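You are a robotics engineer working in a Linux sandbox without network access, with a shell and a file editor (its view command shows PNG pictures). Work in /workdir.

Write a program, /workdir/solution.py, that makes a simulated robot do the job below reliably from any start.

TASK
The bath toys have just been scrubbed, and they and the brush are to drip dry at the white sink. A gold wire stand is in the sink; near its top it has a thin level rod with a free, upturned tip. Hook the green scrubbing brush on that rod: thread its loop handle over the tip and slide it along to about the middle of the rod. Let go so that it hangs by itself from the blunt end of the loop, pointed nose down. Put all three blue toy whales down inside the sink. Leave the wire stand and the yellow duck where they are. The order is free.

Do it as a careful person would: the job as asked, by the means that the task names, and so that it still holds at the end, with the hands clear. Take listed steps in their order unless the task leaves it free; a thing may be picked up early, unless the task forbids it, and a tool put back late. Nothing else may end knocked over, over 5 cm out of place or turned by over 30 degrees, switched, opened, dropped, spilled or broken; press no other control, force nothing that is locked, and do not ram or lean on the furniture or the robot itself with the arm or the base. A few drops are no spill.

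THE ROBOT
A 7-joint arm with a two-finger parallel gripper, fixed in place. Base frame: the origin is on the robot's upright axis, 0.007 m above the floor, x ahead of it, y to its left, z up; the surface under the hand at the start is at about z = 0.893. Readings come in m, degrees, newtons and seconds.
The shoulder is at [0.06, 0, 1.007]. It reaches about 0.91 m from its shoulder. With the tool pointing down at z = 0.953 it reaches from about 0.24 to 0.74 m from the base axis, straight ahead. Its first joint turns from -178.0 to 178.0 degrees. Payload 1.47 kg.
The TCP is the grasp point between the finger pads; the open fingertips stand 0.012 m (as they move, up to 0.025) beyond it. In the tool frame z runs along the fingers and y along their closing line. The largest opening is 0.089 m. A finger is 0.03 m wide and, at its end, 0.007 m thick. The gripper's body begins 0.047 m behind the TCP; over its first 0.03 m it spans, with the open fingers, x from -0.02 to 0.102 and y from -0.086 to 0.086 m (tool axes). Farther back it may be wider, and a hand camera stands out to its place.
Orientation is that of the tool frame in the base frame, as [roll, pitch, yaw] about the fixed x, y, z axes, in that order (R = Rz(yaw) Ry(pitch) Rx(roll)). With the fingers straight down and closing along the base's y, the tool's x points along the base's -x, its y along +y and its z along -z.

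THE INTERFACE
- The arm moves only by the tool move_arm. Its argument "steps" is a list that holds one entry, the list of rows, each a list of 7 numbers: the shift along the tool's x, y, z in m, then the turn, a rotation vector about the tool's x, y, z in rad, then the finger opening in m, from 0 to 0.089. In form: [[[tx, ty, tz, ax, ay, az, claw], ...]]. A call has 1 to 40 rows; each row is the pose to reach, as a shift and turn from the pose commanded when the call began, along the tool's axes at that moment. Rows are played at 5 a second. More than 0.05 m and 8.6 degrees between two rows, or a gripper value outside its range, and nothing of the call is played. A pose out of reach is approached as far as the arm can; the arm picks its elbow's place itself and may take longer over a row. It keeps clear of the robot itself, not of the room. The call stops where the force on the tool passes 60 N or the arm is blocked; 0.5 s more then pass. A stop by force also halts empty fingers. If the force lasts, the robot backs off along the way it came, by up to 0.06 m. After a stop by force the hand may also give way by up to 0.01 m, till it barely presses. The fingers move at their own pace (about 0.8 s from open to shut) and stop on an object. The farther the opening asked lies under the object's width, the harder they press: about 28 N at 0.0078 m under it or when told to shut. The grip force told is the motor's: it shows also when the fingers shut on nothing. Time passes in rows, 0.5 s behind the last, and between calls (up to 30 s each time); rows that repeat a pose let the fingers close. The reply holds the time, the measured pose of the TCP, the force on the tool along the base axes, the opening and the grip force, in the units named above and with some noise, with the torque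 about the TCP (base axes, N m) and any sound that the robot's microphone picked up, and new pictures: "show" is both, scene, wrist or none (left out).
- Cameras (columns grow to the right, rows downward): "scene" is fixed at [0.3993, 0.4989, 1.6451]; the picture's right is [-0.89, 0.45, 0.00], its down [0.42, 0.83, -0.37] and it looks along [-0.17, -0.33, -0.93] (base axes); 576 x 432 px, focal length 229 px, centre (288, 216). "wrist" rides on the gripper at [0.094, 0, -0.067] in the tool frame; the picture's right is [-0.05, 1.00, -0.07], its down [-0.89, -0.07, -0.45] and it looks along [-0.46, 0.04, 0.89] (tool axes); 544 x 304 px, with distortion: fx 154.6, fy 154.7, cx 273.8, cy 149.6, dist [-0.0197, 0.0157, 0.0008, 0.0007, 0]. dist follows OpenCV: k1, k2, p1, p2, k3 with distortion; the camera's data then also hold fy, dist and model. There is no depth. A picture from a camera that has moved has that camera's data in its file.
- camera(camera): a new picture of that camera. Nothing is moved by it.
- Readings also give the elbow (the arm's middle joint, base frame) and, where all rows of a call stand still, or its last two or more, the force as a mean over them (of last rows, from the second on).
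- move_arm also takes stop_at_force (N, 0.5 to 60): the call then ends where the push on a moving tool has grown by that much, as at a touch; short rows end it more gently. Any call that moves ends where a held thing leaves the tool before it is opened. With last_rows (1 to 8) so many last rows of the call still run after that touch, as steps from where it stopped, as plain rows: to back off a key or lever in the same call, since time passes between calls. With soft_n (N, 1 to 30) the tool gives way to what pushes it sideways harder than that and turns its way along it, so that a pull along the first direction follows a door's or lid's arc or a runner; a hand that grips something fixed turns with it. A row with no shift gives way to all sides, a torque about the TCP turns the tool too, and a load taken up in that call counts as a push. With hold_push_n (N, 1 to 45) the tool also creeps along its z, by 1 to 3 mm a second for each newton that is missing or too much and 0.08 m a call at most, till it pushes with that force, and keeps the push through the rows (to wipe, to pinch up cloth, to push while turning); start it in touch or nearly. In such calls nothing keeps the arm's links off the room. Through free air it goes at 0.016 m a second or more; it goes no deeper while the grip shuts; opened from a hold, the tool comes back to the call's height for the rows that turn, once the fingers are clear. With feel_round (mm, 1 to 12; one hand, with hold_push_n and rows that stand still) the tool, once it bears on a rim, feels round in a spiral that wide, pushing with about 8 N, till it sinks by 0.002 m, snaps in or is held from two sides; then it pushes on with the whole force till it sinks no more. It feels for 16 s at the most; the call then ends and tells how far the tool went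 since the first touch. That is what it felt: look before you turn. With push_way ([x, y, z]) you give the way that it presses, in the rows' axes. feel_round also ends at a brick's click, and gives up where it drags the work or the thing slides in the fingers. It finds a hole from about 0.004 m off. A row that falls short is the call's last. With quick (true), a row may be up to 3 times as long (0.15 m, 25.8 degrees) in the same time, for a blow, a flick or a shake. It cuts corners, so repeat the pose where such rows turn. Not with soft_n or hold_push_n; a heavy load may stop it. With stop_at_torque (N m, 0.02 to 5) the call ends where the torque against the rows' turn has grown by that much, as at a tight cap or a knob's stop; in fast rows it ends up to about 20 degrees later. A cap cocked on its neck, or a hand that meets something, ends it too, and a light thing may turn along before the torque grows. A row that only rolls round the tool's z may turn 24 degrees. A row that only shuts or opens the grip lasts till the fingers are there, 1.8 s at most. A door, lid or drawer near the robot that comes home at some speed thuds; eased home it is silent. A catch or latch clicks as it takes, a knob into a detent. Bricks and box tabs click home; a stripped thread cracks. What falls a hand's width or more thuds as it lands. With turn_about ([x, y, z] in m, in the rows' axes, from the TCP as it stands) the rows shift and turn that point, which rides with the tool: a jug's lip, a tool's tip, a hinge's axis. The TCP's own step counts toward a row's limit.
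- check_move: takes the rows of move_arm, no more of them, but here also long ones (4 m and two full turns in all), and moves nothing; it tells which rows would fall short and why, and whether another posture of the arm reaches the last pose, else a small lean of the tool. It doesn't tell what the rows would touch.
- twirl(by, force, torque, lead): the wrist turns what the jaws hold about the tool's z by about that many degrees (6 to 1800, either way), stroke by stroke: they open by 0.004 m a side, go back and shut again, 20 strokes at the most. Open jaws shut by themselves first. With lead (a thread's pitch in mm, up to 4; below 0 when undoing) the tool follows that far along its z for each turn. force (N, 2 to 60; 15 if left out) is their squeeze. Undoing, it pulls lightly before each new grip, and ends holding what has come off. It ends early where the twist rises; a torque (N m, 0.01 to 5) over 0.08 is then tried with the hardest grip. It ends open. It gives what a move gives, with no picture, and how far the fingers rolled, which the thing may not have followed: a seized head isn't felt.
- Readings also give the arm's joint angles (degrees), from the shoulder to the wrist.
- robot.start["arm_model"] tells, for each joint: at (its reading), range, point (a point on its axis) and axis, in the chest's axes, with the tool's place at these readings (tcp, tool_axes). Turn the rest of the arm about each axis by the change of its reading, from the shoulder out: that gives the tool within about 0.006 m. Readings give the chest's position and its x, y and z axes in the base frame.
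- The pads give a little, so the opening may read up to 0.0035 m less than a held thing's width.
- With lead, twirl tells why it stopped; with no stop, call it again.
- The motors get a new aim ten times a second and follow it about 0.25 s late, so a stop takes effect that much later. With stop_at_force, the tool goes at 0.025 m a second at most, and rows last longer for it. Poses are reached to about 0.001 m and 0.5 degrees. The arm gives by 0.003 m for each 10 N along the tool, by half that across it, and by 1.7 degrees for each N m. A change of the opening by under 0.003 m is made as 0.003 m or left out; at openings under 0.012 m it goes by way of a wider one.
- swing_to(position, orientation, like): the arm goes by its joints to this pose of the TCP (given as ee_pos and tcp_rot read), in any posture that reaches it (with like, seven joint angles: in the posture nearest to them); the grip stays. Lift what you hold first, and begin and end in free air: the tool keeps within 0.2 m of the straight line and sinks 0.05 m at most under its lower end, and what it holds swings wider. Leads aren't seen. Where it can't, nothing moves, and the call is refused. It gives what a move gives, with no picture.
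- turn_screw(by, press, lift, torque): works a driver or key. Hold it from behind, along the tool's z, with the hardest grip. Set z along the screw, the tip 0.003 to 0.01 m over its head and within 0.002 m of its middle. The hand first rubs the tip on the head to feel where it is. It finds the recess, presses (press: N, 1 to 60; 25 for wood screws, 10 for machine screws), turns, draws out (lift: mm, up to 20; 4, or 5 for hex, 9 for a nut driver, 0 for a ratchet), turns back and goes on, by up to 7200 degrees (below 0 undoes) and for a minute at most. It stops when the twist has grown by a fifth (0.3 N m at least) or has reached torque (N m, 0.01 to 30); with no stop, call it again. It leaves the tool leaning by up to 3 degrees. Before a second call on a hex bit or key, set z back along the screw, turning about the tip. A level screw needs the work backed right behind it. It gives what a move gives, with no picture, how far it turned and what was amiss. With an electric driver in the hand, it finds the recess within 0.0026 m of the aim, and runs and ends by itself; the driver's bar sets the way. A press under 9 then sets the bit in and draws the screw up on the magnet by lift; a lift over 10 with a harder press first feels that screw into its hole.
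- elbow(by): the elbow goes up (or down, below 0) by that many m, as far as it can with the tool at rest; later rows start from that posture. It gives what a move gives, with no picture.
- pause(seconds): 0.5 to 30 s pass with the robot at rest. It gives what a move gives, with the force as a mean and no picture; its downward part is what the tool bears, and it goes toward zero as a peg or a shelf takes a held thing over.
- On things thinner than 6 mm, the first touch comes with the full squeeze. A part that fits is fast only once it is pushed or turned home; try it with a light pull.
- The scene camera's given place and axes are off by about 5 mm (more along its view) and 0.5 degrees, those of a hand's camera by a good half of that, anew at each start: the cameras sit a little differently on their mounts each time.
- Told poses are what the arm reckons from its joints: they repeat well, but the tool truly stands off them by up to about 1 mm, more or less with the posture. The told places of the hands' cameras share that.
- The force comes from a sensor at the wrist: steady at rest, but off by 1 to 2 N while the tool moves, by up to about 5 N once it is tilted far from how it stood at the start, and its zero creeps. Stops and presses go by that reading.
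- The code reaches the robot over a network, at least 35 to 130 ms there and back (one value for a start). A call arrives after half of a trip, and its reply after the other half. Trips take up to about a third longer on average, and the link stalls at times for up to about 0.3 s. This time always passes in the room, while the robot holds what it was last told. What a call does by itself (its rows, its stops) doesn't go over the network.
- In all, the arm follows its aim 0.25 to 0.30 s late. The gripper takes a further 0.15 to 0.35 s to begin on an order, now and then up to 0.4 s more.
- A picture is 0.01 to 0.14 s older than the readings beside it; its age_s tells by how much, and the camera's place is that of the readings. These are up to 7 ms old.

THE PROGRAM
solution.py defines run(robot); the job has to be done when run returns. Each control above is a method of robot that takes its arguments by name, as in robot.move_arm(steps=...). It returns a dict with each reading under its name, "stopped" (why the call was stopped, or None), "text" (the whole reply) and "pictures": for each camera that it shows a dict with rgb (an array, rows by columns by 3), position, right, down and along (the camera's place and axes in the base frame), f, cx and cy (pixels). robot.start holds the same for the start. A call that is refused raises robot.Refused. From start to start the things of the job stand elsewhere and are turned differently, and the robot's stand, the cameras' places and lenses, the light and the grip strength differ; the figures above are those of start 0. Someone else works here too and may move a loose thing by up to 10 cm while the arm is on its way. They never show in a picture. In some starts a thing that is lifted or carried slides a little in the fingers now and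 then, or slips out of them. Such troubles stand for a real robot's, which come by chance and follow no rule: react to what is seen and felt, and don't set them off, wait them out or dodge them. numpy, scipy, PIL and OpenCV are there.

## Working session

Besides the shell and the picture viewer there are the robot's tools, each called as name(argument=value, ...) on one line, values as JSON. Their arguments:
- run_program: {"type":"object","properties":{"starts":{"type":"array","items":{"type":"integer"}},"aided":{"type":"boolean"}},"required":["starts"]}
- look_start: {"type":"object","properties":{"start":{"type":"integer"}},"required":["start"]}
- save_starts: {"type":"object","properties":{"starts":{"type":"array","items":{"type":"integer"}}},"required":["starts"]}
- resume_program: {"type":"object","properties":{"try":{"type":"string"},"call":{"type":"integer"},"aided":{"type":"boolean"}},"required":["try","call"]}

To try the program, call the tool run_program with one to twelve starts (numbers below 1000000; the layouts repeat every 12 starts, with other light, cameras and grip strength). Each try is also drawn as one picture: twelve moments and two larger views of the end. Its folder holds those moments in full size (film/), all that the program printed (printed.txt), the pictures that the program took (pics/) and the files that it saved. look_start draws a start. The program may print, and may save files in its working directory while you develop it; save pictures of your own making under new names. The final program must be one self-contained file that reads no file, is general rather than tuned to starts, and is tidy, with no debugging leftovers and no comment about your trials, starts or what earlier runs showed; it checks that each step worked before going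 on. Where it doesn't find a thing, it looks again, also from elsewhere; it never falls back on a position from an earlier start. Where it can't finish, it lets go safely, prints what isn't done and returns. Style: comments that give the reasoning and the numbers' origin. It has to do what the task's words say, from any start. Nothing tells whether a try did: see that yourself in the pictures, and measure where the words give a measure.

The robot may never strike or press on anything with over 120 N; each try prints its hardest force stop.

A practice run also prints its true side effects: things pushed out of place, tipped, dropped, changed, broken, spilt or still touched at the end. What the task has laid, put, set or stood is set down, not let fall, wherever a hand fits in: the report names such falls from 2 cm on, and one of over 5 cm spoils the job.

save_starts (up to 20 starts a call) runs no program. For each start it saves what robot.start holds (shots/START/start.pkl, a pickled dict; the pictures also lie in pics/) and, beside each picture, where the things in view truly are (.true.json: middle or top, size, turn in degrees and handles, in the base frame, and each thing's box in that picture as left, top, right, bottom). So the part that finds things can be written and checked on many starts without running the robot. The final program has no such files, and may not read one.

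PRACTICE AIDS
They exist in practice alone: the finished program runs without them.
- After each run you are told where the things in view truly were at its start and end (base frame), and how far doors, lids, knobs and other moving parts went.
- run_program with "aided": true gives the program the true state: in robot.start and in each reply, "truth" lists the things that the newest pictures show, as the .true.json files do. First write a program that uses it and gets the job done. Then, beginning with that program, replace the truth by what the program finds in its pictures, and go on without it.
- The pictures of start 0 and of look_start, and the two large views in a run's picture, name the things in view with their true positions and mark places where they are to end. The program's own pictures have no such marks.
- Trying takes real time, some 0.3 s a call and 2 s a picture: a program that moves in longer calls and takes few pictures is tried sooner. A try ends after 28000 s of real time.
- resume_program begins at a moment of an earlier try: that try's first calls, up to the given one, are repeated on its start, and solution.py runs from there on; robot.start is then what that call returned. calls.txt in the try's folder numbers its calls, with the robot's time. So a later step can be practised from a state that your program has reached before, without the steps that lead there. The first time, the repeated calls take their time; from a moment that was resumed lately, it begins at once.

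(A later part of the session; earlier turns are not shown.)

```bash
cd /workdir && cat dev/parts/20_pictures.py dev/parts/30_room.py dev/parts/40_things.py dev/parts/42_stand.py
```

```text
# ---------------------------------------------------------------- pictures

def fingertip(opening):
    """How far the fingertips stand beyond the TCP: 12 mm when open, 25 mm when shut."""
    return np.interp(opening, [0.03, 0.05, 0.07, 0.089], [0.025, 0.023, 0.019, 0.012])


class View:
    """A wrist picture freed of lens distortion, with the hand's own parts masked out."""

    def __init__(self, picture, tool, opening, mount, white):
        f = picture["f"]
        self.K = np.array([[f, 0, picture["cx"]], [0, picture.get("fy", f), picture["cy"]], [0, 0, 1]])
        self.size = picture["rgb"].shape[1::-1]
        maps = cv2.initUndistortRectifyMap(self.K, np.array(picture.get("dist", np.zeros(5)), float),
                                           None, self.K, self.size, cv2.CV_32FC1)
        rgb = np.ascontiguousarray(picture["rgb"], np.uint8)
        self.rgb = cv2.remap(rgb, *maps, cv2.INTER_CUBIC, borderMode=cv2.BORDER_REPLICATE)
        self.told = Pose(picture["position"],
                         np.column_stack([picture[k] for k in ("right", "down", "along")]))
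        self.tool = tool
        self.calibrate(mount, white)
        self.valid = cv2.remap(np.ones(rgb.shape[:2], np.uint8), *maps, cv2.INTER_NEAREST)
        self.valid[[0, -1]] = self.valid[:, [0, -1]] = 0
        self._mask_hand(opening)

    def calibrate(self, mount, white):
        """Take on the camera's offset from its told place and the colour that white has in it."""
        self.pose, self.white = self.told @ mount, white
        self._masks, self._outlines = {}, {}

    def _mask_hand(self, opening):
        # Each part is the hull of rectangles (half depth, y from, y to, z), 2 mm oversize.
        y, z = opening / 2 - 0.002, fingertip(opening) + 0.002
        pad = [(0.017, y, y + 0.012, z), (0.017, y, y + 0.018, z - 0.055)]
        link = [(0.017, y, y + 0.02, z - 0.04), (0.019, y / 2, y + 0.046, -0.045)]
        body = [(0.04, 0, 0.045, -0.046), (0.04, 0, 0.07, -0.055)]
        for part in (pad, link, body):
            for side in (-1, 1):
                corners = [(sign * x, side * edge, depth) for x, near, far, depth in part
                           for sign in (-1, 1) for edge in (near, far)]
                outline = cv2.convexHull(self.project(self.tool(corners)).astype(np.int32))
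                cv2.fillConvexPoly(self.valid, outline, 0)

    def project(self, points):
        """Pixel (column, row) of base-frame points; what is behind the camera lands far outside."""
        c = self.pose.inv(points)
        return c[..., :2] / np.maximum(c[..., 2:], 1e-3) * self.K[[0, 1], [0, 1]] + self.K[:2, 2]

    def rays(self, pixels):
        """Unit directions, in the base frame, through these pixels."""
        flat = (np.asarray(pixels, float) - self.K[:2, 2]) / self.K[[0, 1], [0, 1]]
        return unit(np.concatenate([flat, np.ones_like(flat[..., :1])], axis=-1)) @ self.pose.R.T

    def sample(self, image, pixels):
        """The image at a 2-D array of pixels, and whether the room is seen there."""
        pixels = np.clip(pixels, -9, 9999).astype(np.float32)
        return (cv2.remap(image, pixels, None, cv2.INTER_LINEAR),
                cv2.remap(self.valid, pixels, None, cv2.INTER_NEAREST) > 0)

    def mask(self, colour):
        """Where the picture is "blue" or "green", by ratios of the channels, which shade leaves alone."""
        if colour not in self._masks:
            rgb = cv2.GaussianBlur(self.rgb.astype(np.float32), (0, 0), 0.6)
            cast = np.clip((255 - rgb.min(axis=2, keepdims=True)) / 30, 0, 1)  # glare has no cast
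            red, green, blue = np.log(rgb / self.white ** cast + 10).transpose(2, 0, 1)
            # The limits lie half way from wood and sink (0) to the palest whale and to the brush,
            # which is paler where it gleams.
            if colour == "blue":
                coloured = (blue - red > 0.11) & (blue - green > -0.15)
            else:
                coloured = green - np.maximum(red, blue) > np.interp(rgb[..., 1], (150, 210), (0.17, 0.06))
            self._masks[colour] = np.uint8(255) * coloured
        return self._masks[colour]

    def outline(self, colour):
        """The colour's edges, but for where hand or frame cut it: rows (origin, ray, outward way)."""
        if colour not in self._outlines:
            inside, seen = self.mask(colour) > 0, self.valid > 0
            down = np.argwhere((inside[1:] != inside[:-1]) & seen[1:] & seen[:-1]) + [0.5, 0]
            right = np.argwhere((inside[:, 1:] != inside[:, :-1]) & seen[:, 1:] & seen[:, :-1]) + [0, 0.5]
            edges = np.vstack([down, right])
            rise = np.gradient(cv2.GaussianBlur(inside.astype(np.float32), (0, 0), 1.2))
            inward = np.column_stack([ndimage.map_coordinates(r, edges.T, order=1) for r in rise]) + 1e-6
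            rays = self.rays(edges[:, ::-1])
            outward = unit(rays - self.rays((edges + inward)[:, ::-1]))
            self._outlines[colour] = np.stack([np.broadcast_to(self.pose.p, rays.shape), rays, outward], axis=1)
        return self._outlines[colour]


def calibrate_mount(views):
    """The camera's offset from its told place, from features that two pictures share.

    The two rays to one feature have to meet; the offset that makes them do so is kept
    near zero by the told tolerance (3 mm, 0.3 degrees).
    """
    sift, matcher = cv2.SIFT_create(contrastThreshold=0.02), cv2.BFMatcher()
    found = [sift.detectAndCompute(cv2.cvtColor(v.rgb, cv2.COLOR_RGB2GRAY),
                                   cv2.erode(v.valid, np.ones((9, 9)))) for v in views]
    pairs = []
    for i, (points_a, words_a) in enumerate(found):
        for j, (points_b, words_b) in enumerate(found[:i]):
            a, b = views[i], views[j]
            if min(len(points_a), len(points_b)) < 2 or not 0.05 < np.linalg.norm(a.pose.p - b.pose.p) < 0.4:
                continue
            good = [m for m, n in matcher.knnMatch(words_a, words_b, k=2) if m.distance < 0.7 * n.distance]
            if good:
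                pairs.append((a.told, a.rays([points_a[m.queryIdx].pt for m in good]) @ a.pose.R,
                              b.told, b.rays([points_b[m.trainIdx].pt for m in good]) @ b.pose.R))

    def mount(x):
        return Pose().nudged(0.003 * x[:3], 0.3 * DEG * x[3:])

    def misses(x):
        out = [x]
        for a, rays_a, b, rays_b in pairs:
            a, b = a @ mount(x), b @ mount(x)
            rays_a, rays_b, base = rays_a @ a.R.T, rays_b @ b.R.T, unit(b.p - a.p)
            miss = np.sum(unit(np.cross(base, rays_a)) * rays_b, axis=1) / 0.003  # half a pixel
            out.append(0.5 * miss / np.sqrt(1 + miss ** 2 / 9))  # a wrong match counts little
        return np.concatenate(out)

    return mount(least_squares(misses, np.zeros(6), max_nfev=30).x)
# ---------------------------------------------------------------- the room

def find_room(views, height):
    """The room frame, from the straight edges of the counters and of the sink's rim."""
    cell = 0.01
    ticks = np.arange(-1.5, 1.5, cell)
    grid = np.stack(np.meshgrid(ticks, ticks, [height], indexing="ij"), axis=-1)[:, :, 0]
    samples = [v.sample(cv2.GaussianBlur(v.rgb, (0, 0), 1), v.project(grid)) for v in views]
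    count = sum(seen.astype(np.float32) for _, seen in samples)
    plan = sum(np.log(rgb + np.float32(20)) * seen[..., None] for rgb, seen in samples)
    plan /= np.where(count > 0, count, np.nan)[..., None]

    # Try every heading and place on this plan view. An edge scores by its mean colour step,
    # in which grain and tiles cancel out.
    best, middle = (-1, None), len(ticks) // 2
    for yaw in np.arange(-70, 70.1, 1.0):
        spin = cv2.getRotationMatrix2D((middle, middle), -yaw, 1)
        turned = cv2.warpAffine(plan, spin, plan.shape[:2], borderValue=(np.nan,) * 3)
        steps = [np.nan_to_num(np.gradient(turned, axis=k)) for k in (0, 1)]
        score = 0
        for a, b in np.array(ROOM_EDGES)[:, :, :2] / cell:
            span = np.maximum(np.abs(b - a), 2).astype(int)
            step = np.linalg.norm(cv2.blur(steps[np.argmin(span)], tuple(span[::-1])), axis=2)
            score = score + np.roll(np.sqrt(step), -np.round((a + b) / 2).astype(int), (0, 1))
        score = score * np.outer((ticks > 0.45) & (ticks < 1.0), np.abs(ticks) < 0.9)  # within reach
        i, j = np.unravel_index(np.argmax(score), score.shape)
        if score[i, j] > best[0]:
            best = score[i, j], Pose(R=turn("z", yaw * DEG)) @ Pose((ticks[i], ticks[j], height))
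    return best[1]


def fit_lines(views, images, pose, lines, response, reaches):
    """Shift an upright frame and turn it about z until its lines lie on the pictures' lines.

    `response` rates colour profiles taken across a line; each round searches that many pixels
    of `reaches` to either side. Returns the frame and the share of the lines found in place.
    """
    dots = [along_line(line, 0.012)[1:-1] for line in lines]
    ahead = np.concatenate([d + 0.001 * unit(np.subtract(b, a)) for d, (a, b) in zip(dots, lines)])
    dots = np.concatenate(dots)
    share = 0.0
    for reach in reaches:
        offsets = np.arange(-reach - 5, reach + 5.1, 0.5)
        found = []
        for view, image in zip(views, images):
            pixels = view.project(pose(dots))
            across = unit(view.project(pose(ahead)) - pixels + 1e-9)[:, ::-1] * [1, -1]
            profile, seen = view.sample(image, pixels[:, None] + offsets[:, None] * across[:, None])
            rating = response(profile.astype(np.float32))
            rating = rating * (np.abs(offsets) <= reach) * (1 - 0.4 * (offsets / reach) ** 2)
            keep = seen.all(axis=1) & (rating.max(axis=1) > 0)
            hits = pixels + offsets[rating.argmax(axis=1), None] * across
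            found.append((view, dots[keep], hits[keep], across[keep]))

        def misses(x):
            moved = pose.nudged(0.01 * x[:3], 0.05 * x[3] * UP)
            return np.concatenate([np.sum((view.project(moved(d)) - hits) * across, axis=1)
                                   for view, d, hits, across in found] + [0.5 * x])

        fit = least_squares(misses, np.zeros(4), loss="cauchy", f_scale=max(0.7, reach / 4))
        pose = pose.nudged(0.01 * fit.x[:3], 0.05 * fit.x[3] * UP)
        share = np.sum(np.abs(fit.fun[:-4]) < 1) / max(len(fit.fun) - 4, 30)
    return pose, share


def edge_response(profile):
    return np.linalg.norm(ndimage.gaussian_filter1d(np.log(profile + 20), 1.5, axis=1, order=1), axis=2)


def refine_room(views, room):
    """The best of several fits, as the rim's and the counter's edges run close beside each other."""
    guesses = [room @ Pose((0, y, z)) for y in (-0.012, 0, 0.012) for z in (-0.012, 0, 0.012)]
    fits = [fit_lines(views, [v.rgb for v in views], guess, ROOM_EDGES, edge_response, reaches)
            for guess, reaches in [(room, (8, 5, 3, 3))] + [(guess, (4, 3, 2)) for guess in guesses]]
    return max(fits, key=lambda fit: fit[1])


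def level_grid(xs, ys, z, cell):
    """Points of a level rectangle, as a 2-D array of points."""
    return np.stack(np.meshgrid(np.arange(*xs, cell), np.arange(*ys, cell), [z], indexing="ij"), axis=-1)[:, :, 0]


def find_white(views, room):
    """The camera's colour cast, read off the white sink."""
    floor = room(level_grid((-0.2, 0.1), (-0.2, 0.2), SINK_FLOOR, 0.02))
    samples = [v.sample(v.rgb, v.project(floor)) for v in views if abs(room.inv(v.pose.p)[1]) < 0.4]
    colours = np.concatenate([rgb[seen] for rgb, seen in samples] + [[[128] * 3]]) + 1.0
    colours = colours[colours.max(axis=1) < 250]
    return np.median(colours / colours.mean(axis=1, keepdims=True), axis=0).astype(np.float32)
# ---------------------------------------------------------------- finding whales and brush

class Kind(NamedTuple):
    name: str
    colour: str
    balls: np.ndarray  # the parts that have this colour
    bulk: np.ndarray  # all of it, coarsely
    reach: float  # from the origin to the farthest part
    rest: float  # height of the origin over what it stands on
    waist: float  # height at which it is broadest
    shadow: float  # width of the shade round its foot
    size_spread: float
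    grip_widths: tuple  # what the fingers may read on it
    opening: float  # leaves 13 mm or more on either side


class Thing:
    """A thing as it was seen: pose, size factor, and how well its outline matched (0 to 1)."""

    def __init__(self, kind, pose, scale=1.0, match=0.0):
        self.kind, self.pose, self.scale, self.match = kind, pose, scale, match

    @property
    def balls(self):
        return placed(self.pose, self.kind.balls, self.scale)


WHALES = Kind("whale", "blue", WHALE, WHALE[::2], reach=0.052, rest=WHALE_REST, waist=0.022, shadow=0.014,
              size_spread=0.08, grip_widths=(0.028, 0.068), opening=0.076)
BRUSHES = Kind("brush", "green", BRUSH, np.vstack([BRISTLES, BRUSH[::9]]), reach=0.1, rest=0.0, waist=0.04,
               shadow=0.028, size_spread=0.005, grip_widths=(0.018, 0.032), opening=0.06)
# The leeway of a thing's shift and turn: on a level top, on the rod, and (in tool axes) in the fingers.
LYING = np.array([0.05, 0.05, 0.002, 0.01, 0.01, 2.0])
HANGING = np.array([0.004, 0.03, 0.01, 0.2, 0.2, 0.05])
GRIPPED = np.array([0.004, 0.0015, 0.004, 0.03, 0.12, 0.03])


def nearest_balls(origins, rays, balls):
    """For each ray: by how much it misses the solid (below 0: a hit), and the ball it is nearest."""
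    middle = balls[:, :3].mean(axis=0)
    centres, origins = (balls[:, :3] - middle).astype(np.float32), origins - middle
    feet = (origins - np.sum(origins * rays, axis=1, keepdims=True) * rays).astype(np.float32)
    square = (np.sum(centres ** 2, axis=1) + np.sum(feet ** 2, axis=1)[:, None]
              - 2 * feet @ centres.T - (rays.astype(np.float32) @ centres.T) ** 2)
    gaps = np.sqrt(np.abs(square)) - balls[:, 3].astype(np.float32)
    return gaps.min(axis=1), gaps.argmin(axis=1)


def fit_outline(views, thing, leeway, pivot=None, resize=False):
    """Move and size the thing until the rays along its colour's edge graze it.

    `leeway` says how far it is expected to shift along and turn about the axes of the frame
    `pivot`, or its own.
    """
    pivot = pivot or thing.pose
    edges = np.concatenate([v.outline(thing.kind.colour) for v in views])
    aside = np.linalg.norm(np.cross(thing.pose.p - edges[:, 0], edges[:, 1]), axis=1)
    edges = edges[aside < thing.kind.reach + 0.02]
    origins, rays, outward = edges[::len(edges) // 600 + 1].transpose(1, 0, 2)
    prior = np.diag(1 / np.r_[leeway, thing.kind.size_spread if resize else 1e-4] ** 2)
    x = np.zeros(7)
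    fitted = Thing(thing.kind, thing.pose, thing.scale)
    for blur in np.geomspace(0.012, 0.001, 12):  # edges farther off than this count little
        balls = fitted.balls
        gap, index = nearest_balls(origins, rays, balls)
        centre, radius = balls[index, :3], balls[index, 3]
        depth = np.sum((centre - origins) * rays, axis=1)
        out, lever = unit(origins + depth[:, None] * rays - centre), centre - fitted.pose.p
        slope = np.column_stack([out @ pivot.R, np.cross(centre - pivot(x[:3]), out) @ pivot.R,
                                 np.sum(out * lever, axis=1) + radius])
        noise = 0.001 + np.abs(depth) / views[0].K[0, 0]  # the model's error and one pixel
        weight = 0.1 / noise ** 2 / (1 + (gap / (blur + noise)) ** 2) ** 2  # ten neighbours err alike
        weight *= np.sum(out * outward, axis=1) > 0.2  # a neighbour's edge faces the other way
        x += np.linalg.solve(slope.T * weight @ slope + prior, slope.T @ (weight * gap) - prior @ x)
        x[6] = np.clip(x[6], -0.16, 0.12)  # sizes differ by some percent only
        fitted = Thing(thing.kind, pivot @ Pose().nudged(x[:3], x[3:6]) @ pivot.inv @ thing.pose,
                       thing.scale * np.exp(x[6]))
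    fitted.match = overlap(views, fitted)
    return fitted


def overlap(views, thing):
    """Intersection over union of the thing's outline and the colour around it."""
    balls, shares, weights = thing.balls, [], []
    box = np.stack(np.meshgrid(*[(-1, 1)] * 3), axis=-1).reshape(-1, 1, 3)
    around = (balls[::3, :3] + box * (0.6 * balls[::3, 3:] + 0.008)).reshape(-1, 3)
    for view in views:
        pixels = view.project(around)
        low, high = np.maximum(pixels.min(axis=0), 0), np.minimum(pixels.max(axis=0), view.size)
        if np.any(high - low < 8) or view.pose.inv(thing.pose.p)[2] < 0.02:
            continue
        grid = np.stack(np.meshgrid(*np.linspace(low, high, 28).T), axis=-1)
        colour, seen = view.sample(view.mask(thing.kind.colour), grid)
        gap, _ = nearest_balls(view.pose.p[None], view.rays(grid[seen]), balls)
        inside, colour = gap < 0.0005, (colour[seen] > 127) & (gap < 0.012)
        if inside.sum() > 40:
            shares.append(np.sum(inside & colour) / np.sum(inside | colour))
            weights.append(np.sqrt(inside.sum() * np.prod(high - low)))
    return np.average(shares, weights=weights) if shares else 0.0


def colour_votes(views, colour, points):
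    """The share of the views that see this colour at each point of a 2-D array."""
    samples = [v.sample(v.mask(colour), v.project(points)) for v in views]
    return sum(mask / 255 * seen for mask, seen in samples) / (sum(seen for _, seen in samples) + 0.2)


def find_things(views, kind, grid, most):
    """Things of this kind that stand on the level surface of `grid`, the best match first."""
    votes = colour_votes(views, kind.colour, grid + kind.waist * UP)
    cell = np.linalg.norm(grid[0, 1] - grid[0, 0])
    # A patch of the thing's size stands out from its surroundings; a wide one does not.
    patch = ndimage.gaussian_filter(votes, 0.3 * kind.reach / cell)
    patch -= 0.8 * ndimage.gaussian_filter(votes, kind.reach / cell)
    peaks = (patch == ndimage.maximum_filter(patch, int(kind.reach / cell))) & (patch > 0.12)
    found = []
    for place in grid[peaks][np.argsort(-patch[peaks])][:most + 4]:
        best = Thing(kind, Pose(place + kind.rest * UP))
        for turns in (8, 4):  # first from the rough place, then from the fitted one
            guesses = [Thing(kind, Pose((*best.pose.p[:2], place[2] + kind.rest), turn("z", angle)))
                       for angle in heading(best.pose) + np.arange(turns) * 2 * np.pi / turns]
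            best = max((fit_outline(views, guess, LYING, resize=True) for guess in guesses),
                       key=lambda t: t.match)
        found.append(best)
    distinct = []
    for thing in sorted(found, key=lambda t: -t.match):
        if all(np.linalg.norm(thing.pose.p - other.pose.p) > 0.03 for other in distinct):
            distinct.append(thing)
    return distinct
# ---------------------------------------------------------------- finding the wire stand

def wire_image(view):
    """How much each pixel looks like thin gold wire: less blue than what is on both sides of it."""
    red, _, blue = np.log(cv2.GaussianBlur(view.rgb.astype(np.float32), (0, 0), 0.6) + 20).transpose(2, 0, 1)
    gold = cv2.morphologyEx(red - 1.3 * blue, cv2.MORPH_TOPHAT, cv2.getStructuringElement(cv2.MORPH_ELLIPSE, (11, 11)))
    return np.maximum(gold - 0.05, 0)


def wire_response(profile):
    return ndimage.gaussian_filter1d(profile, 2.0, axis=1) - 0.03


def find_stand(views, room):
    """The stand's frame: every place in the sink and every turn is tried against the wires seen."""
    cell, margin = 0.005, 24
    images = [np.minimum(cv2.dilate(wire_image(v), np.ones((3, 3))), 0.25) for v in views]
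    dots = np.concatenate([along_line(wire, 0.015) for wire in STAND_WIRES]) + ROD_HEIGHT * UP
    grid = level_grid((-0.25 - margin * cell, 0.12 + margin * cell),
                      (-0.23 - margin * cell, 0.23 + margin * cell), 0, cell)
    layers = {}
    for z in np.unique(dots[:, 2]):
        points = room(grid + z * UP)
        samples = [v.sample(image, v.project(points)) for v, image in zip(views, images)]
        layers[z] = sum(wire * seen for wire, seen in samples) / (sum(seen for _, seen in samples) + 1)
    rows, columns = np.subtract(grid.shape[:2], 2 * margin)
    best = (-1, None)
    for R in turn("z", np.arange(0, 360, 4) * DEG):
        cells = np.round(dots @ R.T / cell).astype(int) + margin
        score = sum(layers[z][i:i + rows, j:j + columns] for z, (i, j, _) in zip(dots[:, 2], cells))
        i, j = np.unravel_index(np.argmax(score), score.shape)
        if score[i, j] > best[0]:
            best = score[i, j], room @ Pose(grid[i + margin, j + margin] + ROD_HEIGHT * UP, R)
    return best[1]


def refine_stand(views, stand):
    return fit_lines(views, [wire_image(v) for v in views], stand, STAND_WIRES, wire_response, (8, 5, 3, 3))


def on_rod(stand, along, x, swing=0.0):
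    """The brush's pose so far along the rod, with the rod at this x in its loop.

    The nose points down and the loop away from the uprights. The brush leans by 14 degrees, which
    puts its centre of mass (at z = 0.035) under the rod, so that it does not swing when let go.
    """
    R = turn("z", swing) @ turn("x", 14 * DEG) @ np.array([[0, -1, 0], [0, 0, 1], [-1, 0, 0.0]])
    return stand @ Pose((along, 0, 0), R) @ Pose((-x, 0, -0.049))


def find_hanging(views, stand):
    """The brush as it would hang on the rod; its match tells whether it does."""
    guesses = [Thing(BRUSHES, on_rod(stand, along, LOOP_END)) for along in (-0.04, 0, 0.04)]
    return max((fit_outline(views, guess, HANGING) for guess in guesses), key=lambda t: t.match)
```

```bash
cd /workdir && cat dev/parts/44_clutter.py dev/parts/50_arm.py dev/parts/60_planning.py
```

```text
# ---------------------------------------------------------------- whatever else stands about

def strangeness(rgb, seen):
    """0 where a plan picture has the colour of the plain surface about that place, 1 where not."""
    colour = np.log(rgb.astype(np.float32) + 20)
    tint = colour - colour.mean(axis=2, keepdims=True)
    off = np.abs(tint - np.median(tint[seen], axis=0)).max(axis=2)
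    plain = seen & (off <= max(0.035, np.median(off[seen])))
    ground = np.median(colour[plain], axis=0)
    for width in (0, 41, 25, 19, 19):  # the ground colour follows light and glare ever more closely
        if width:
            weighted = np.dstack([colour * plain[..., None], plain]).astype(np.float32)
            weighted = cv2.blur(cv2.blur(weighted, (width, width)), (width, width))
            ground = (weighted[..., :3] + 0.01 * ground) / (weighted[..., 3:] + 0.01)
        spread, axes = np.linalg.eigh(np.cov((colour - ground)[plain].T))
        spread = np.sqrt(np.abs(spread) + np.array([0.007, 0.009, 0.04]) ** 2)
        distance = np.linalg.norm((colour - ground) @ (axes / spread).astype(np.float32), axis=2)
        smooth = cv2.blur(np.minimum(distance, 8), (3, 3))
        plain = seen & (smooth <= max(3, np.percentile(smooth[seen], 30)))
    return cv2.morphologyEx(np.clip((distance - 3) / 2, 0, 1), cv2.MORPH_CLOSE, np.ones((3, 3)))


def carve_heights(views, room, plane, floor, known):
    """Heights over the floor, for the cells of a level grid: a visual hull.

    A point is filled where three in four of the views that see it see something strange there.
    The pictures are read through `plane`; what the `known` balls hide counts as not seen.
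    """
    cell, plans = plane[0, 1, 1] - plane[0, 0, 1], []
    for view in views:
        eye = room.inv(view.pose.p)
        rgb, seen = view.sample(cv2.GaussianBlur(view.rgb, (0, 0), 0.7), view.project(room(plane)))
        seen &= np.linalg.norm(plane - eye, axis=2) < 2.5 * (eye[2] - plane[0, 0, 2])
        seen[seen] = nearest_balls(eye[None], unit(plane[seen] - eye), known)[0] > 0
        if seen.sum() > 2000:
            plans.append((eye, np.dstack([strangeness(rgb, seen) * seen, seen]).astype(np.float32)))
    levels, votes = np.arange(0.005, TALLEST, 0.005), []
    for level in levels:
        total = np.zeros(plane.shape[:2] + (2,))
        for eye, plan in plans:
            zoom = (eye[2] - plane[0, 0, 2]) / (eye[2] - floor - level)
            shift = (1 - zoom) * (eye - plane[0, 0])[1::-1] / cell
            total += cv2.warpAffine(plan, np.column_stack([zoom * np.eye(2), shift]), plan.shape[1::-1],
                                    flags=cv2.INTER_LINEAR | cv2.WARP_INVERSE_MAP)
        votes.append((total[..., 0] - 0.75 * total[..., 1] + 0.02) / (total[..., 1] + 1))
    filled = np.cumsum(votes, axis=0)  # things stand on the floor: a column fills from below
    heights = np.where(filled.max(axis=0) > 0.1, levels[filled.argmax(axis=0)], 0)
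    return ndimage.grey_opening(heights, 3)


def footprint(grid, balls, margin):
    """The cells of a level grid that lie under the balls or within the margin beside them."""
    cells = grid.reshape(-1, 3)
    return (nearest_balls(cells, UP[None], balls)[0] < margin).reshape(grid.shape[:2])


def counter_clutter(views, room, things):
    """Rows (x, y, top) in the room frame of what stands on the counter besides these things."""
    grid = level_grid((COUNTER_FRONT + 0.008, WALL - 0.015), (COUNTER_END + 0.008, 1.5), 0, 0.004)
    known = np.vstack([placed(room.inv, t.balls[::2]) for t in things] + [DRAIN])
    heights = carve_heights(views, room, grid, 0, known + [0, 0, 0, 0.004])
    for thing in things:
        heights[footprint(grid, placed(room.inv, thing.balls), thing.kind.shadow)] = 0
    heights *= ndimage.binary_opening(heights > 0, np.ones((5, 5)))

    # A hull rises like a tent over a broad thing. A coloured patch that all views agree on at
    # the height of a sponge or a tub, and that is broader than any bottle, is such a thing's top.
    for colour, top in (("green", 0.032), ("blue", 0.05)):
        patches, _ = ndimage.label(ndimage.binary_closing(
            (colour_votes(views, colour, room(grid + top * UP)) > 0.6)
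            & ~footprint(grid, known, 0.006), iterations=2))
        broad = (np.bincount(patches.ravel())[patches] * 0.004 ** 2 > 0.0045) & (patches > 0)
        if broad.any():
            away = ndimage.distance_transform_edt(~broad) * 0.004
            heights = np.where(away < 0.03, np.minimum(heights, top), heights)
            heights[away < 0.005] = top
    return np.dstack([grid[..., :2], heights])[heights > 0]


def sink_clutter(views, room, stand, things):
    """Rows (x, y, top) in the room frame of what stands in the sink besides the stand and these things."""
    grid = level_grid(SINK_X, (-SINK_SIDE, SINK_SIDE), RIM, 0.003)
    wires = np.vstack([STAND[STAND[:, 2] > -0.21], BASKET]) + [0, 0, 0, 0.007]
    known = np.vstack([placed(room.inv @ stand, wires), DRAIN]
                      + [placed(room.inv @ t.pose, t.kind.bulk, t.scale) + [0, 0, 0, 0.01] for t in things])
    heights = carve_heights(views, room, grid, SINK_FLOOR, known)
    heights *= ndimage.binary_opening((heights > 0) & ~footprint(grid, known, 0.012), np.ones((6, 6)))
    return np.dstack([grid[..., :2], heights + SINK_FLOOR])[heights > 0]
# ---------------------------------------------------------------- the arm's model

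class Arm:
    """Kinematics and bulk of arm and hand. Postures come in batches: rows of 7 joint angles."""

    def __init__(self, start, camera):
        model = start["arm_model"]
        chest = Pose(start["chest position"], np.transpose(start["chest axes"]))
        self.at = np.radians(model["at"])
        # Close to a joint's end the arm swings its elbow round to go on; 8 degrees keep it from that.
        self.low, self.high = (np.radians(model["range"]) + [8 * DEG, -8 * DEG]).T
        self.points = chest(np.vstack([model["point"], model["tcp"]]))
        self.axes = unit(np.array(model["axis"]) @ chest.R.T)
        self.tool = Rotation.from_matrix(chest.R @ np.transpose(model["tool_axes"])).as_matrix()
        self.shoulder, self.camera = self.points[0], camera

    def forward(self, q):
        """The TCP, the tool's axes, and a point and the axis of every joint."""
        q = np.atleast_2d(q)
        R, place = np.tile(np.eye(3), (len(q), 1, 1)), self.shoulder
        points, axes = np.empty((2, len(q), 7, 3))
        for j, axis in enumerate(self.axes):
            points[:, j], axes[:, j] = place, R @ axis
            angle, cross = (q[:, j] - self.at[j])[:, None, None], np.cross(np.eye(3), axis)
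            R = R @ (np.eye(3) + np.sin(angle) * cross + (1 - np.cos(angle)) * (cross @ cross))
            place = place + R @ (self.points[j + 1] - self.points[j])
        return place, R @ self.tool, points, axes

    def pose(self, q):
        p, R, _, _ = self.forward(q)
        return Pose(p[0], R[0])

    def solve(self, p, R, q, rounds=20):
        """The postures near `q` that bring the tool to these poses, and which of them get there."""
        q = np.array(np.atleast_2d(q), float)
        for _ in range(rounds):
            tcp, tool, points, axes = self.forward(q)
            miss = np.hstack([p - tcp, 0.3 * Rotation.from_matrix(R @ tool.transpose(0, 2, 1)).as_rotvec()])
            if np.abs(miss).max() < 1e-4:
                break
            J = np.concatenate([np.cross(axes, tcp[:, None] - points), 0.3 * axes], axis=2)
            step = (J @ np.linalg.solve(J.transpose(0, 2, 1) @ J + 2e-4 * np.eye(6), miss[..., None]))[..., 0]
            step /= np.maximum(1, np.abs(step).max(axis=1, keepdims=True) / 0.4)
            q = np.clip(q + step, self.low, self.high)
            q[:, 3] = np.maximum(q[:, 3], STRAIGHT_ELBOW)
        return q, np.linalg.norm(miss, axis=1) < 0.001

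    def seeds(self, tools, swivel):
        """Elbow-up postures that face these poses, the elbow swung aside by `swivel`."""
        bearing = np.arctan2(*(tools.p - self.shoulder).T[1::-1])
        q = np.radians([0, 0, 0, 100, 0, 80, 0]) + np.outer(bearing, [1, 0, 0, 0, 0, 0, 0])
        q += np.outer(swivel, [1, 0, -1, 0, 0, 0, 0])
        twist = self.forward(q)[1].transpose(0, 2, 1) @ tools.R
        q[:, 6] = np.arctan2(twist[:, 1, 0] - twist[:, 0, 1], twist[:, 0, 0] + twist[:, 1, 1])
        return q

    def hand(self, opening):
        """The balls of fingers, gripper body and camera, in the tool frame."""
        y, z = opening / 2, fingertip(opening)
        finger = [chain(0.012, (x, y + 0.0035, z - 0.005, 0.005), (x, y + 0.006, z - 0.038, 0.008))
                  for x in (-0.01, 0, 0.01)]
        link = chain(0.018, (0, y + 0.009, z - 0.053, 0.015), (0, y + 0.024, -0.052, 0.02))
        body = [chain(0.03, (x, 0.033, -0.072, 0.027), (x, 0.02, -0.13, 0.029)) for x in (-0.013, 0.013)]
        camera = chain(0.025, (*self.camera((0, 0, -0.012)), 0.023), (0.04, 0, -0.13, 0.015))
        return np.vstack([mirrored(np.vstack(finger + [link] + body)), camera, (-0.048, 0, -0.115, 0.03)])

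    def bulk(self, q, hand):
        """The balls of the arm's links and of `hand` in each posture: centres and radii."""
        tcp, tool, points, axes = self.forward(q)
        joint, other = LINKS[:, :2].astype(int).T
        ahead, aside, across = LINKS[:, 2:5].T[..., None]
        links = (points[:, joint] + ahead * axes[:, joint] + aside * axes[:, other]
                 + across * np.cross(axes[:, joint], axes[:, other]))
        carried = tcp[:, None] + hand[:, :3] @ tool.transpose(0, 2, 1)
        return np.concatenate([links, carried], axis=1), np.r_[LINKS[:, 5], hand[:, 3]]
# ---------------------------------------------------------------- planning

def skin(balls):
    """Points about 7 mm apart on the balls' surfaces (on golden-angle spirals)."""
    points = []
    for *centre, radius in balls:
        count = int(np.clip(4 * np.pi * (radius / 0.007) ** 2, 6, 500))
        z, angle = np.linspace(-1, 1, count), np.arange(count) * 137.5 * DEG
        ring = np.sqrt(1 - z ** 2)
        points.append(centre + radius * np.column_stack([ring * np.cos(angle), ring * np.sin(angle), z]))
    return np.vstack(points)


class Planner:
    """Rates postures and ways by how near they come to furniture, clutter and loose things.

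    A cost of about 1 is a touch. Costs are soft, as the clutter's hull is larger than the clutter.
    """

    def __init__(self, arm, room, clutter, solids, random):
        self.arm, self.room, self.random = arm, room, random
        foot = np.where(clutter[:, 1] > SINK_SIDE, 0, SINK_FLOOR)
        columns = [(clutter - down * UP)[clutter[:, 2] - down > foot] for down in np.arange(0, TALLEST, 0.012)]
        self.tree = cKDTree(np.vstack([room(np.vstack(columns)), skin(np.vstack([PEDESTAL, *solids]))]))

    def distance(self, points):
        distance = self.tree.query(points, eps=0.1, distance_upper_bound=0.11)[0]
        local = self.room.inv(points).astype(np.float32)
        for box in FURNITURE.astype(np.float32):
            x, y, z = (np.maximum(low - local[..., k], local[..., k] - high) for k, (low, high) in enumerate(box))
            outside = np.sqrt(x.clip(0) ** 2 + y.clip(0) ** 2 + z.clip(0) ** 2)
            distance = np.minimum(distance, outside + np.maximum(np.maximum(x, y), z).clip(max=0))
        return distance

    def risk(self, q, hand, berth=0.0):
        """The cost of each posture. A fingertip wants 7 mm of room, the arm 30 mm, plus the berth."""
        centres, radii = self.arm.bulk(q, hand)
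        gaps = self.distance(centres) - radii
        # The hand's bulky parts also have to clear the upper arm and the forearm.
        bulky = (np.arange(len(radii)) >= len(LINKS)) & (radii > 0.015)
        own = np.linalg.norm(centres[:, bulky, None] - centres[:, None, :11], axis=3) - radii[:11]
        gaps[:, bulky] = np.minimum(gaps[:, bulky], own.min(axis=2) - radii[bulky] + berth)
        return (1 - gaps / (0.004 + 0.6 * radii + berth)).clip(0) ** 3 @ (radii / 0.03)

    def rate(self, way, hand, cost, q):
        """Follow batches of tool poses, one after the other, from `q`: the postures and the total costs."""
        cost, q, postures = np.array(cost, float), np.array(np.broadcast_to(q, (len(cost), 7))), []
        for poses in way:
            alive = np.flatnonzero(cost < np.inf)
            if len(alive):
                solved, reached = self.arm.solve(poses[alive].p, poses[alive].R, q[alive])
                if postures:  # a large change of posture on a short way means a singular one nearby
                    cost[alive] += 3 * (np.abs(solved - q[alive]).max(axis=1) - 0.5).clip(0)
                else:  # the elbow up and the wrist unturned leave most room for later corrections
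                    cost[alive] += 0.08 * solved[:, 2] ** 2 + 0.03 * solved[:, 4] ** 2
                cost[alive] += (np.abs(solved[:, 6]) - 150 * DEG).clip(0) + (42 * DEG - solved[:, 3]).clip(0)
                q[alive] = solved
                cost[alive[~reached]] = np.inf
                cost[alive[reached]] += self.risk(solved[reached], hand)
            postures.append(q.copy())
        return np.stack(postures, axis=1), cost

    def search(self, make, size, first=700):
        """The cheapest plan that `make` gives for `size` numbers between -1 and 1 each.

        `make` turns a batch of such numbers into (ways, postures, costs). The best of a random
        draw are bred by differential evolution, the longer the dearer they still are.
        """
        draw = self.random
        x = draw.uniform(-1, 1, (first, size))
        cost = make(*x.T)[2]
        for generation in range(45):
            order = np.argsort(cost)[:36]
            x, cost = x[order], cost[order]
            if cost[0] < 0.015 * generation or cost[-1] < 1.02 * cost[0]:
                break
            parent, a, b = x[(len(x) * draw.random((3, 100)) ** [[2], [1], [1]]).astype(int)]
            young = parent + draw.uniform(0.3, 1, (100, 1)) * (a - b) * (draw.random(a.shape) < 0.85)
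            young = (young + draw.normal(0, 0.1 / (1 + generation), a.shape)).clip(-1, 1)
            x, cost = np.vstack([x, young]), np.r_[cost, make(*young.T)[2]]
        way, postures, cost = make(*x[[np.argmin(cost)]].T)
        return Plan([poses[0] for poses in way], postures[0], cost[0])

    def waypoints(self, start, goal, count=160):
        """Postures that may be of use between two others: raised and drawn in, or high and in between."""
        draw = self.random.uniform
        via = start + (goal - start) * draw(-0.6, 1.6, (count, 1)).clip(0, 1)
        high = via.copy()
        high[:, 0] += self.random.normal(0, 0.15, count)
        high[:, 1], high[:, 3] = draw(-0.5, 0.5, count), draw(0.9, 1.7, count)
        high[:, [2, 4]] *= draw(0, 1, (count, 1))
        high[:, 5] = np.pi - high[:, 1] - high[:, 3] - draw(0, 0.8, count)  # the tool down or tilted outward
        via[::2] += (high - via)[::2] * draw(0.2, 1.3, (count // 2, 1)).clip(max=1)
        p, R, _, _ = self.arm.forward(via[1::2])
        p += draw([-0.06, -0.06, 0.03], [0.06, 0.06, 0.3], p.shape)
        p[:, :2] -= (p - self.arm.shoulder)[:, :2] * draw(0, 0.2, (len(p), 1))
        via[1::2] = self.arm.solve(p, R, via[1::2], 10)[0]
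        return via.clip(self.arm.low, self.arm.high)

    def route(self, start, goal, hand, laden):
        """Postures that lead from start to goal by straight joint moves, and the worst risk on the way."""
        def rate_leg(a, b):
            length = np.linalg.norm((b - a) * LEVERS)
            q = np.linspace(a, b, int(length / 0.035) + 3)
            # The berth shrinks towards both ends, which lie close to the work.
            from_ends = np.minimum(np.abs(q - start).max(axis=1), np.abs(q - goal).max(axis=1))
            risk = self.risk(q, hand, np.minimum(0.06 * from_ends, 0.03)[:, None]) * (from_ends > 0)
            over_floor = np.mean(self.room.inv(self.arm.forward(q)[0])[:, 0] < SINK_X[0])
            return risk.sum() + laden * length * over_floor, risk.max()  # wet things go over the counter

        direct = rate_leg(start, goal)
        if direct[0] < 0.03:
            return [goal], direct[1]
        via = self.waypoints(start, goal)
        nodes = np.vstack([start, via[np.argsort(self.risk(via, hand, 0.03).round(1), kind="stable")[:70]], goal])
        for power, stop in ((2, 0.001), (1, 0.04)):  # first by short hops, then by short cuts among these
            costs = stop + 0.3 * np.linalg.norm((nodes - nodes[:, None]) * LEVERS, axis=2) ** power
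            risks, legs = {}, [None]
            while not all(leg in risks for leg in legs):  # only what looks cheapest is looked into
                for a, b in set(legs) - set(risks) - {None}:
                    cost, risk = rate_leg(nodes[a], nodes[b])
                    costs[a, b] = costs[b, a] = costs[a, b] + cost
                    risks[a, b] = risks[b, a] = risk
                before, path = dijkstra(costs, indices=0, return_predecessors=True)[1], [len(nodes) - 1]
                while path[0]:
                    path.insert(0, before[path[0]])
                legs = list(zip(path, path[1:]))
            nodes = nodes[path]
        return nodes[1:], max(risks[leg] for leg in legs)


class Plan(NamedTuple):
    way: list  # tool poses
    postures: np.ndarray  # one for each pose
    cost: float


def tool_down(yaw, pitch, roll, flip):
    """Tool axes that point down and close along y, with the camera on the +x side (-x if flipped),
    rolled about x, pitched to point towards +x, and then yawed."""
    return turn("z", yaw) @ turn("y", -pitch) @ turn("x", roll + np.pi) @ turn("z", np.pi * flip)


def lookout(arm, bearing, reach, height, tilt, roll):
    """The posture with the TCP so far out and so high, the tool tilted outward and the wrist rolled."""
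    tcp = np.r_[arm.shoulder[:2] + (reach, 0), height]
    q = arm.solve(tcp, tool_down(0, tilt, 0, 0), np.radians([0, -20, 0, 90, 0, 60, 0]))[0][0]
    return np.r_[q[0] + bearing, q[1:6], roll]


def survey_postures(arm, room, roll, shift):
    """Two rows of lookouts along sink and counter, which keep the fingers 5 cm over the stand.

    In the first the camera is on the robot's side and looks outward; in the second it is on the
    wall's side and looks down. The farther out a lookout is, the more the tool has to tilt.
    """
    postures = []
    for x, ys, ahead, reaches, tilts, height, wrist in (
            (-0.33, np.linspace(-0.15, 0.79, 6), 0.09, (0.34, 0.42, 0.6), (0, 0, 20), 0.39, roll),
            (-0.12, np.linspace(0.8, -0.15, 7), -0.04, (0.44, 0.5, 0.68), (28, 28, 40), 0.37, 0)):
        for y in ys:
            over = room((x, y + shift, 0)) - arm.shoulder
            reach = np.clip(np.hypot(*over[:2]) + ahead, reaches[0], reaches[-1])
            postures.append(lookout(arm, np.arctan2(over[1], over[0]), reach, room.p[2] + height,
                                    np.interp(reach, reaches, tilts) * DEG, wrist))
    return postures


def picking_way(tools):
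    """From the grip back to where the hand hovers over the thing."""
    back = unit(UP - 0.5 * tools.R[..., 2])
    return [tools.nudged(distance * back) for distance in (0, 0.03, 0.075)]


def plan_whale_grip(planner, whale):
    def make(yaw, pitch, roll, side, swivel):
        yaw, pitch, roll = 1.1 * yaw, pitch, 0.4 * roll
        tools = Pose(whale.pose.p, tool_down(heading(whale.pose) + yaw, pitch, roll, side < 0))
        # The fingertips go 12 mm past the body's middle, or as far as leaves 6 mm under them.
        lift = (np.abs(tools.R[:, 2]) @ [0.015, 0.034, 0.012] + 0.006 - WHALE_REST * whale.scale).clip(0)
        tools = (tools @ Pose((0, 0, -0.011))).nudged(np.outer(lift, UP))
        cost = yaw ** 2 + (yaw / 0.9) ** 6 + 0.5 * pitch ** 2 + roll ** 2 + 0.5 * (lift / 0.009) ** 4
        way = picking_way(tools)
        return way, *planner.rate(way, hand, cost, planner.arm.seeds(tools, swivel))

    hand = planner.arm.hand(WHALES.opening)
    return planner.search(make, 5)


def hanging_way(stand, held, swing):
    """Tool poses for a brush held so: before the tip, over it, at the middle, lowered, and backed off."""
    way = [on_rod(stand, along, x, swing) @ held.inv
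           for along, x in ((-0.125, LOOP_MIDDLE), (-0.06, LOOP_MIDDLE), (0, LOOP_MIDDLE), (0, LOOP_END))]
    return way + [way[-1] @ Pose((0, 0, -0.085))]


def rate_hanging(planner, stand, held, swing, swivel, cost=0):
    way = hanging_way(stand, held, 0.25 * swing)
    hand = planner.arm.hand(BRUSHES.opening)
    return way, *planner.rate(way, hand, cost + swing ** 2, planner.arm.seeds(way[0], swivel))


def plan_hanging(planner, stand, held):
    return planner.search(lambda swing, swivel: rate_hanging(planner, stand, held, swing, swivel), 2, 100)


def plan_brush_grip(planner, brush, stand):
    """A grip on the loop's bar, pitched towards the nose, so that the hand hangs it up from above.

    The camera is at the blunt end: from there it sees how the loop lies against the rod.
    """
    def make(along, pitch, roll, swivel, swing, later_swivel):
        pitch, roll = (20 + 25 * pitch) * DEG, 0.2 * roll
        grips = Pose(BAR + np.outer(along + 1, [0.006, 0, 0]), tool_down(0, pitch, roll, True))
        grips = grips @ Pose((0, 0, -0.013))  # the fingertips stay out of the rod's way
        cost = 1.5 * (pitch - 20 * DEG) ** 2 + 20 * roll ** 2 + 0.02 * along ** 2
        way = picking_way(brush.pose @ grips)
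        postures, cost = planner.rate(way, hand, cost, planner.arm.seeds(way[0], swivel))
        return way, postures, rate_hanging(planner, stand, grips.inv, swing, later_swivel, cost)[2]

    hand = planner.arm.hand(BRUSHES.opening)
    return planner.search(make, 6)


def plan_setting_down(planner, held, opening):
    """A way from free floor of the sink up to over its rim, for a whale held so."""
    room = planner.room

    def make(x, y, yaw, tilt_x, tilt_y, swivel, short, out_x, out_y):
        spots = np.column_stack([np.interp(x, (-1, 1), SINK_X), SINK_SIDE * y, np.full_like(x, SINK_FLOOR)])
        # Only where rim and stand leave the wrist no room does the hand stop short of the floor.
        short = 0.035 * short.clip(0)
        whales = Pose(room(spots), tool_down(4 * yaw, 0, 0, 0) @ held.R).nudged(
            np.outer(WHALE_REST + short, UP), 0.65 * np.column_stack([tilt_x, tilt_y, 0 * x]))
        # A whale that is let go leaning rocks back onto its flat belly.
        cost = 3 * (1 - whales.R[:, 2, 2]) + 100 * short + 150 * (short - 0.014).clip(0)
        for part, need in (((0, 0, 0), 0.045), ((0.038, 0, 0.025), 0.025)):  # room for body and tail
            over = np.column_stack([whales(part)[:, :2], room(spots)[:, 2] + 0.045])
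            cost += 30 * (1 - planner.distance(over) / need).clip(0) ** 2
        cost += 100 * (0.075 - np.linalg.norm((spots - DRAIN[0, :3])[:, :2], axis=1)).clip(0)
        out = np.column_stack([0.08 * out_x, 0.08 * out_y, 0 * x])
        cost += 0.05 * (out_x ** 2 + out_y ** 2)
        way = [(whales @ held.inv).nudged(share * (out + 0.4 * UP)) for share in np.linspace(0, 1, 8) ** 1.3]
        return way, *planner.rate(way, hand, cost, planner.arm.seeds(way[0], swivel))

    hand = planner.arm.hand(opening)
    return planner.search(make, 9, 1500)
```

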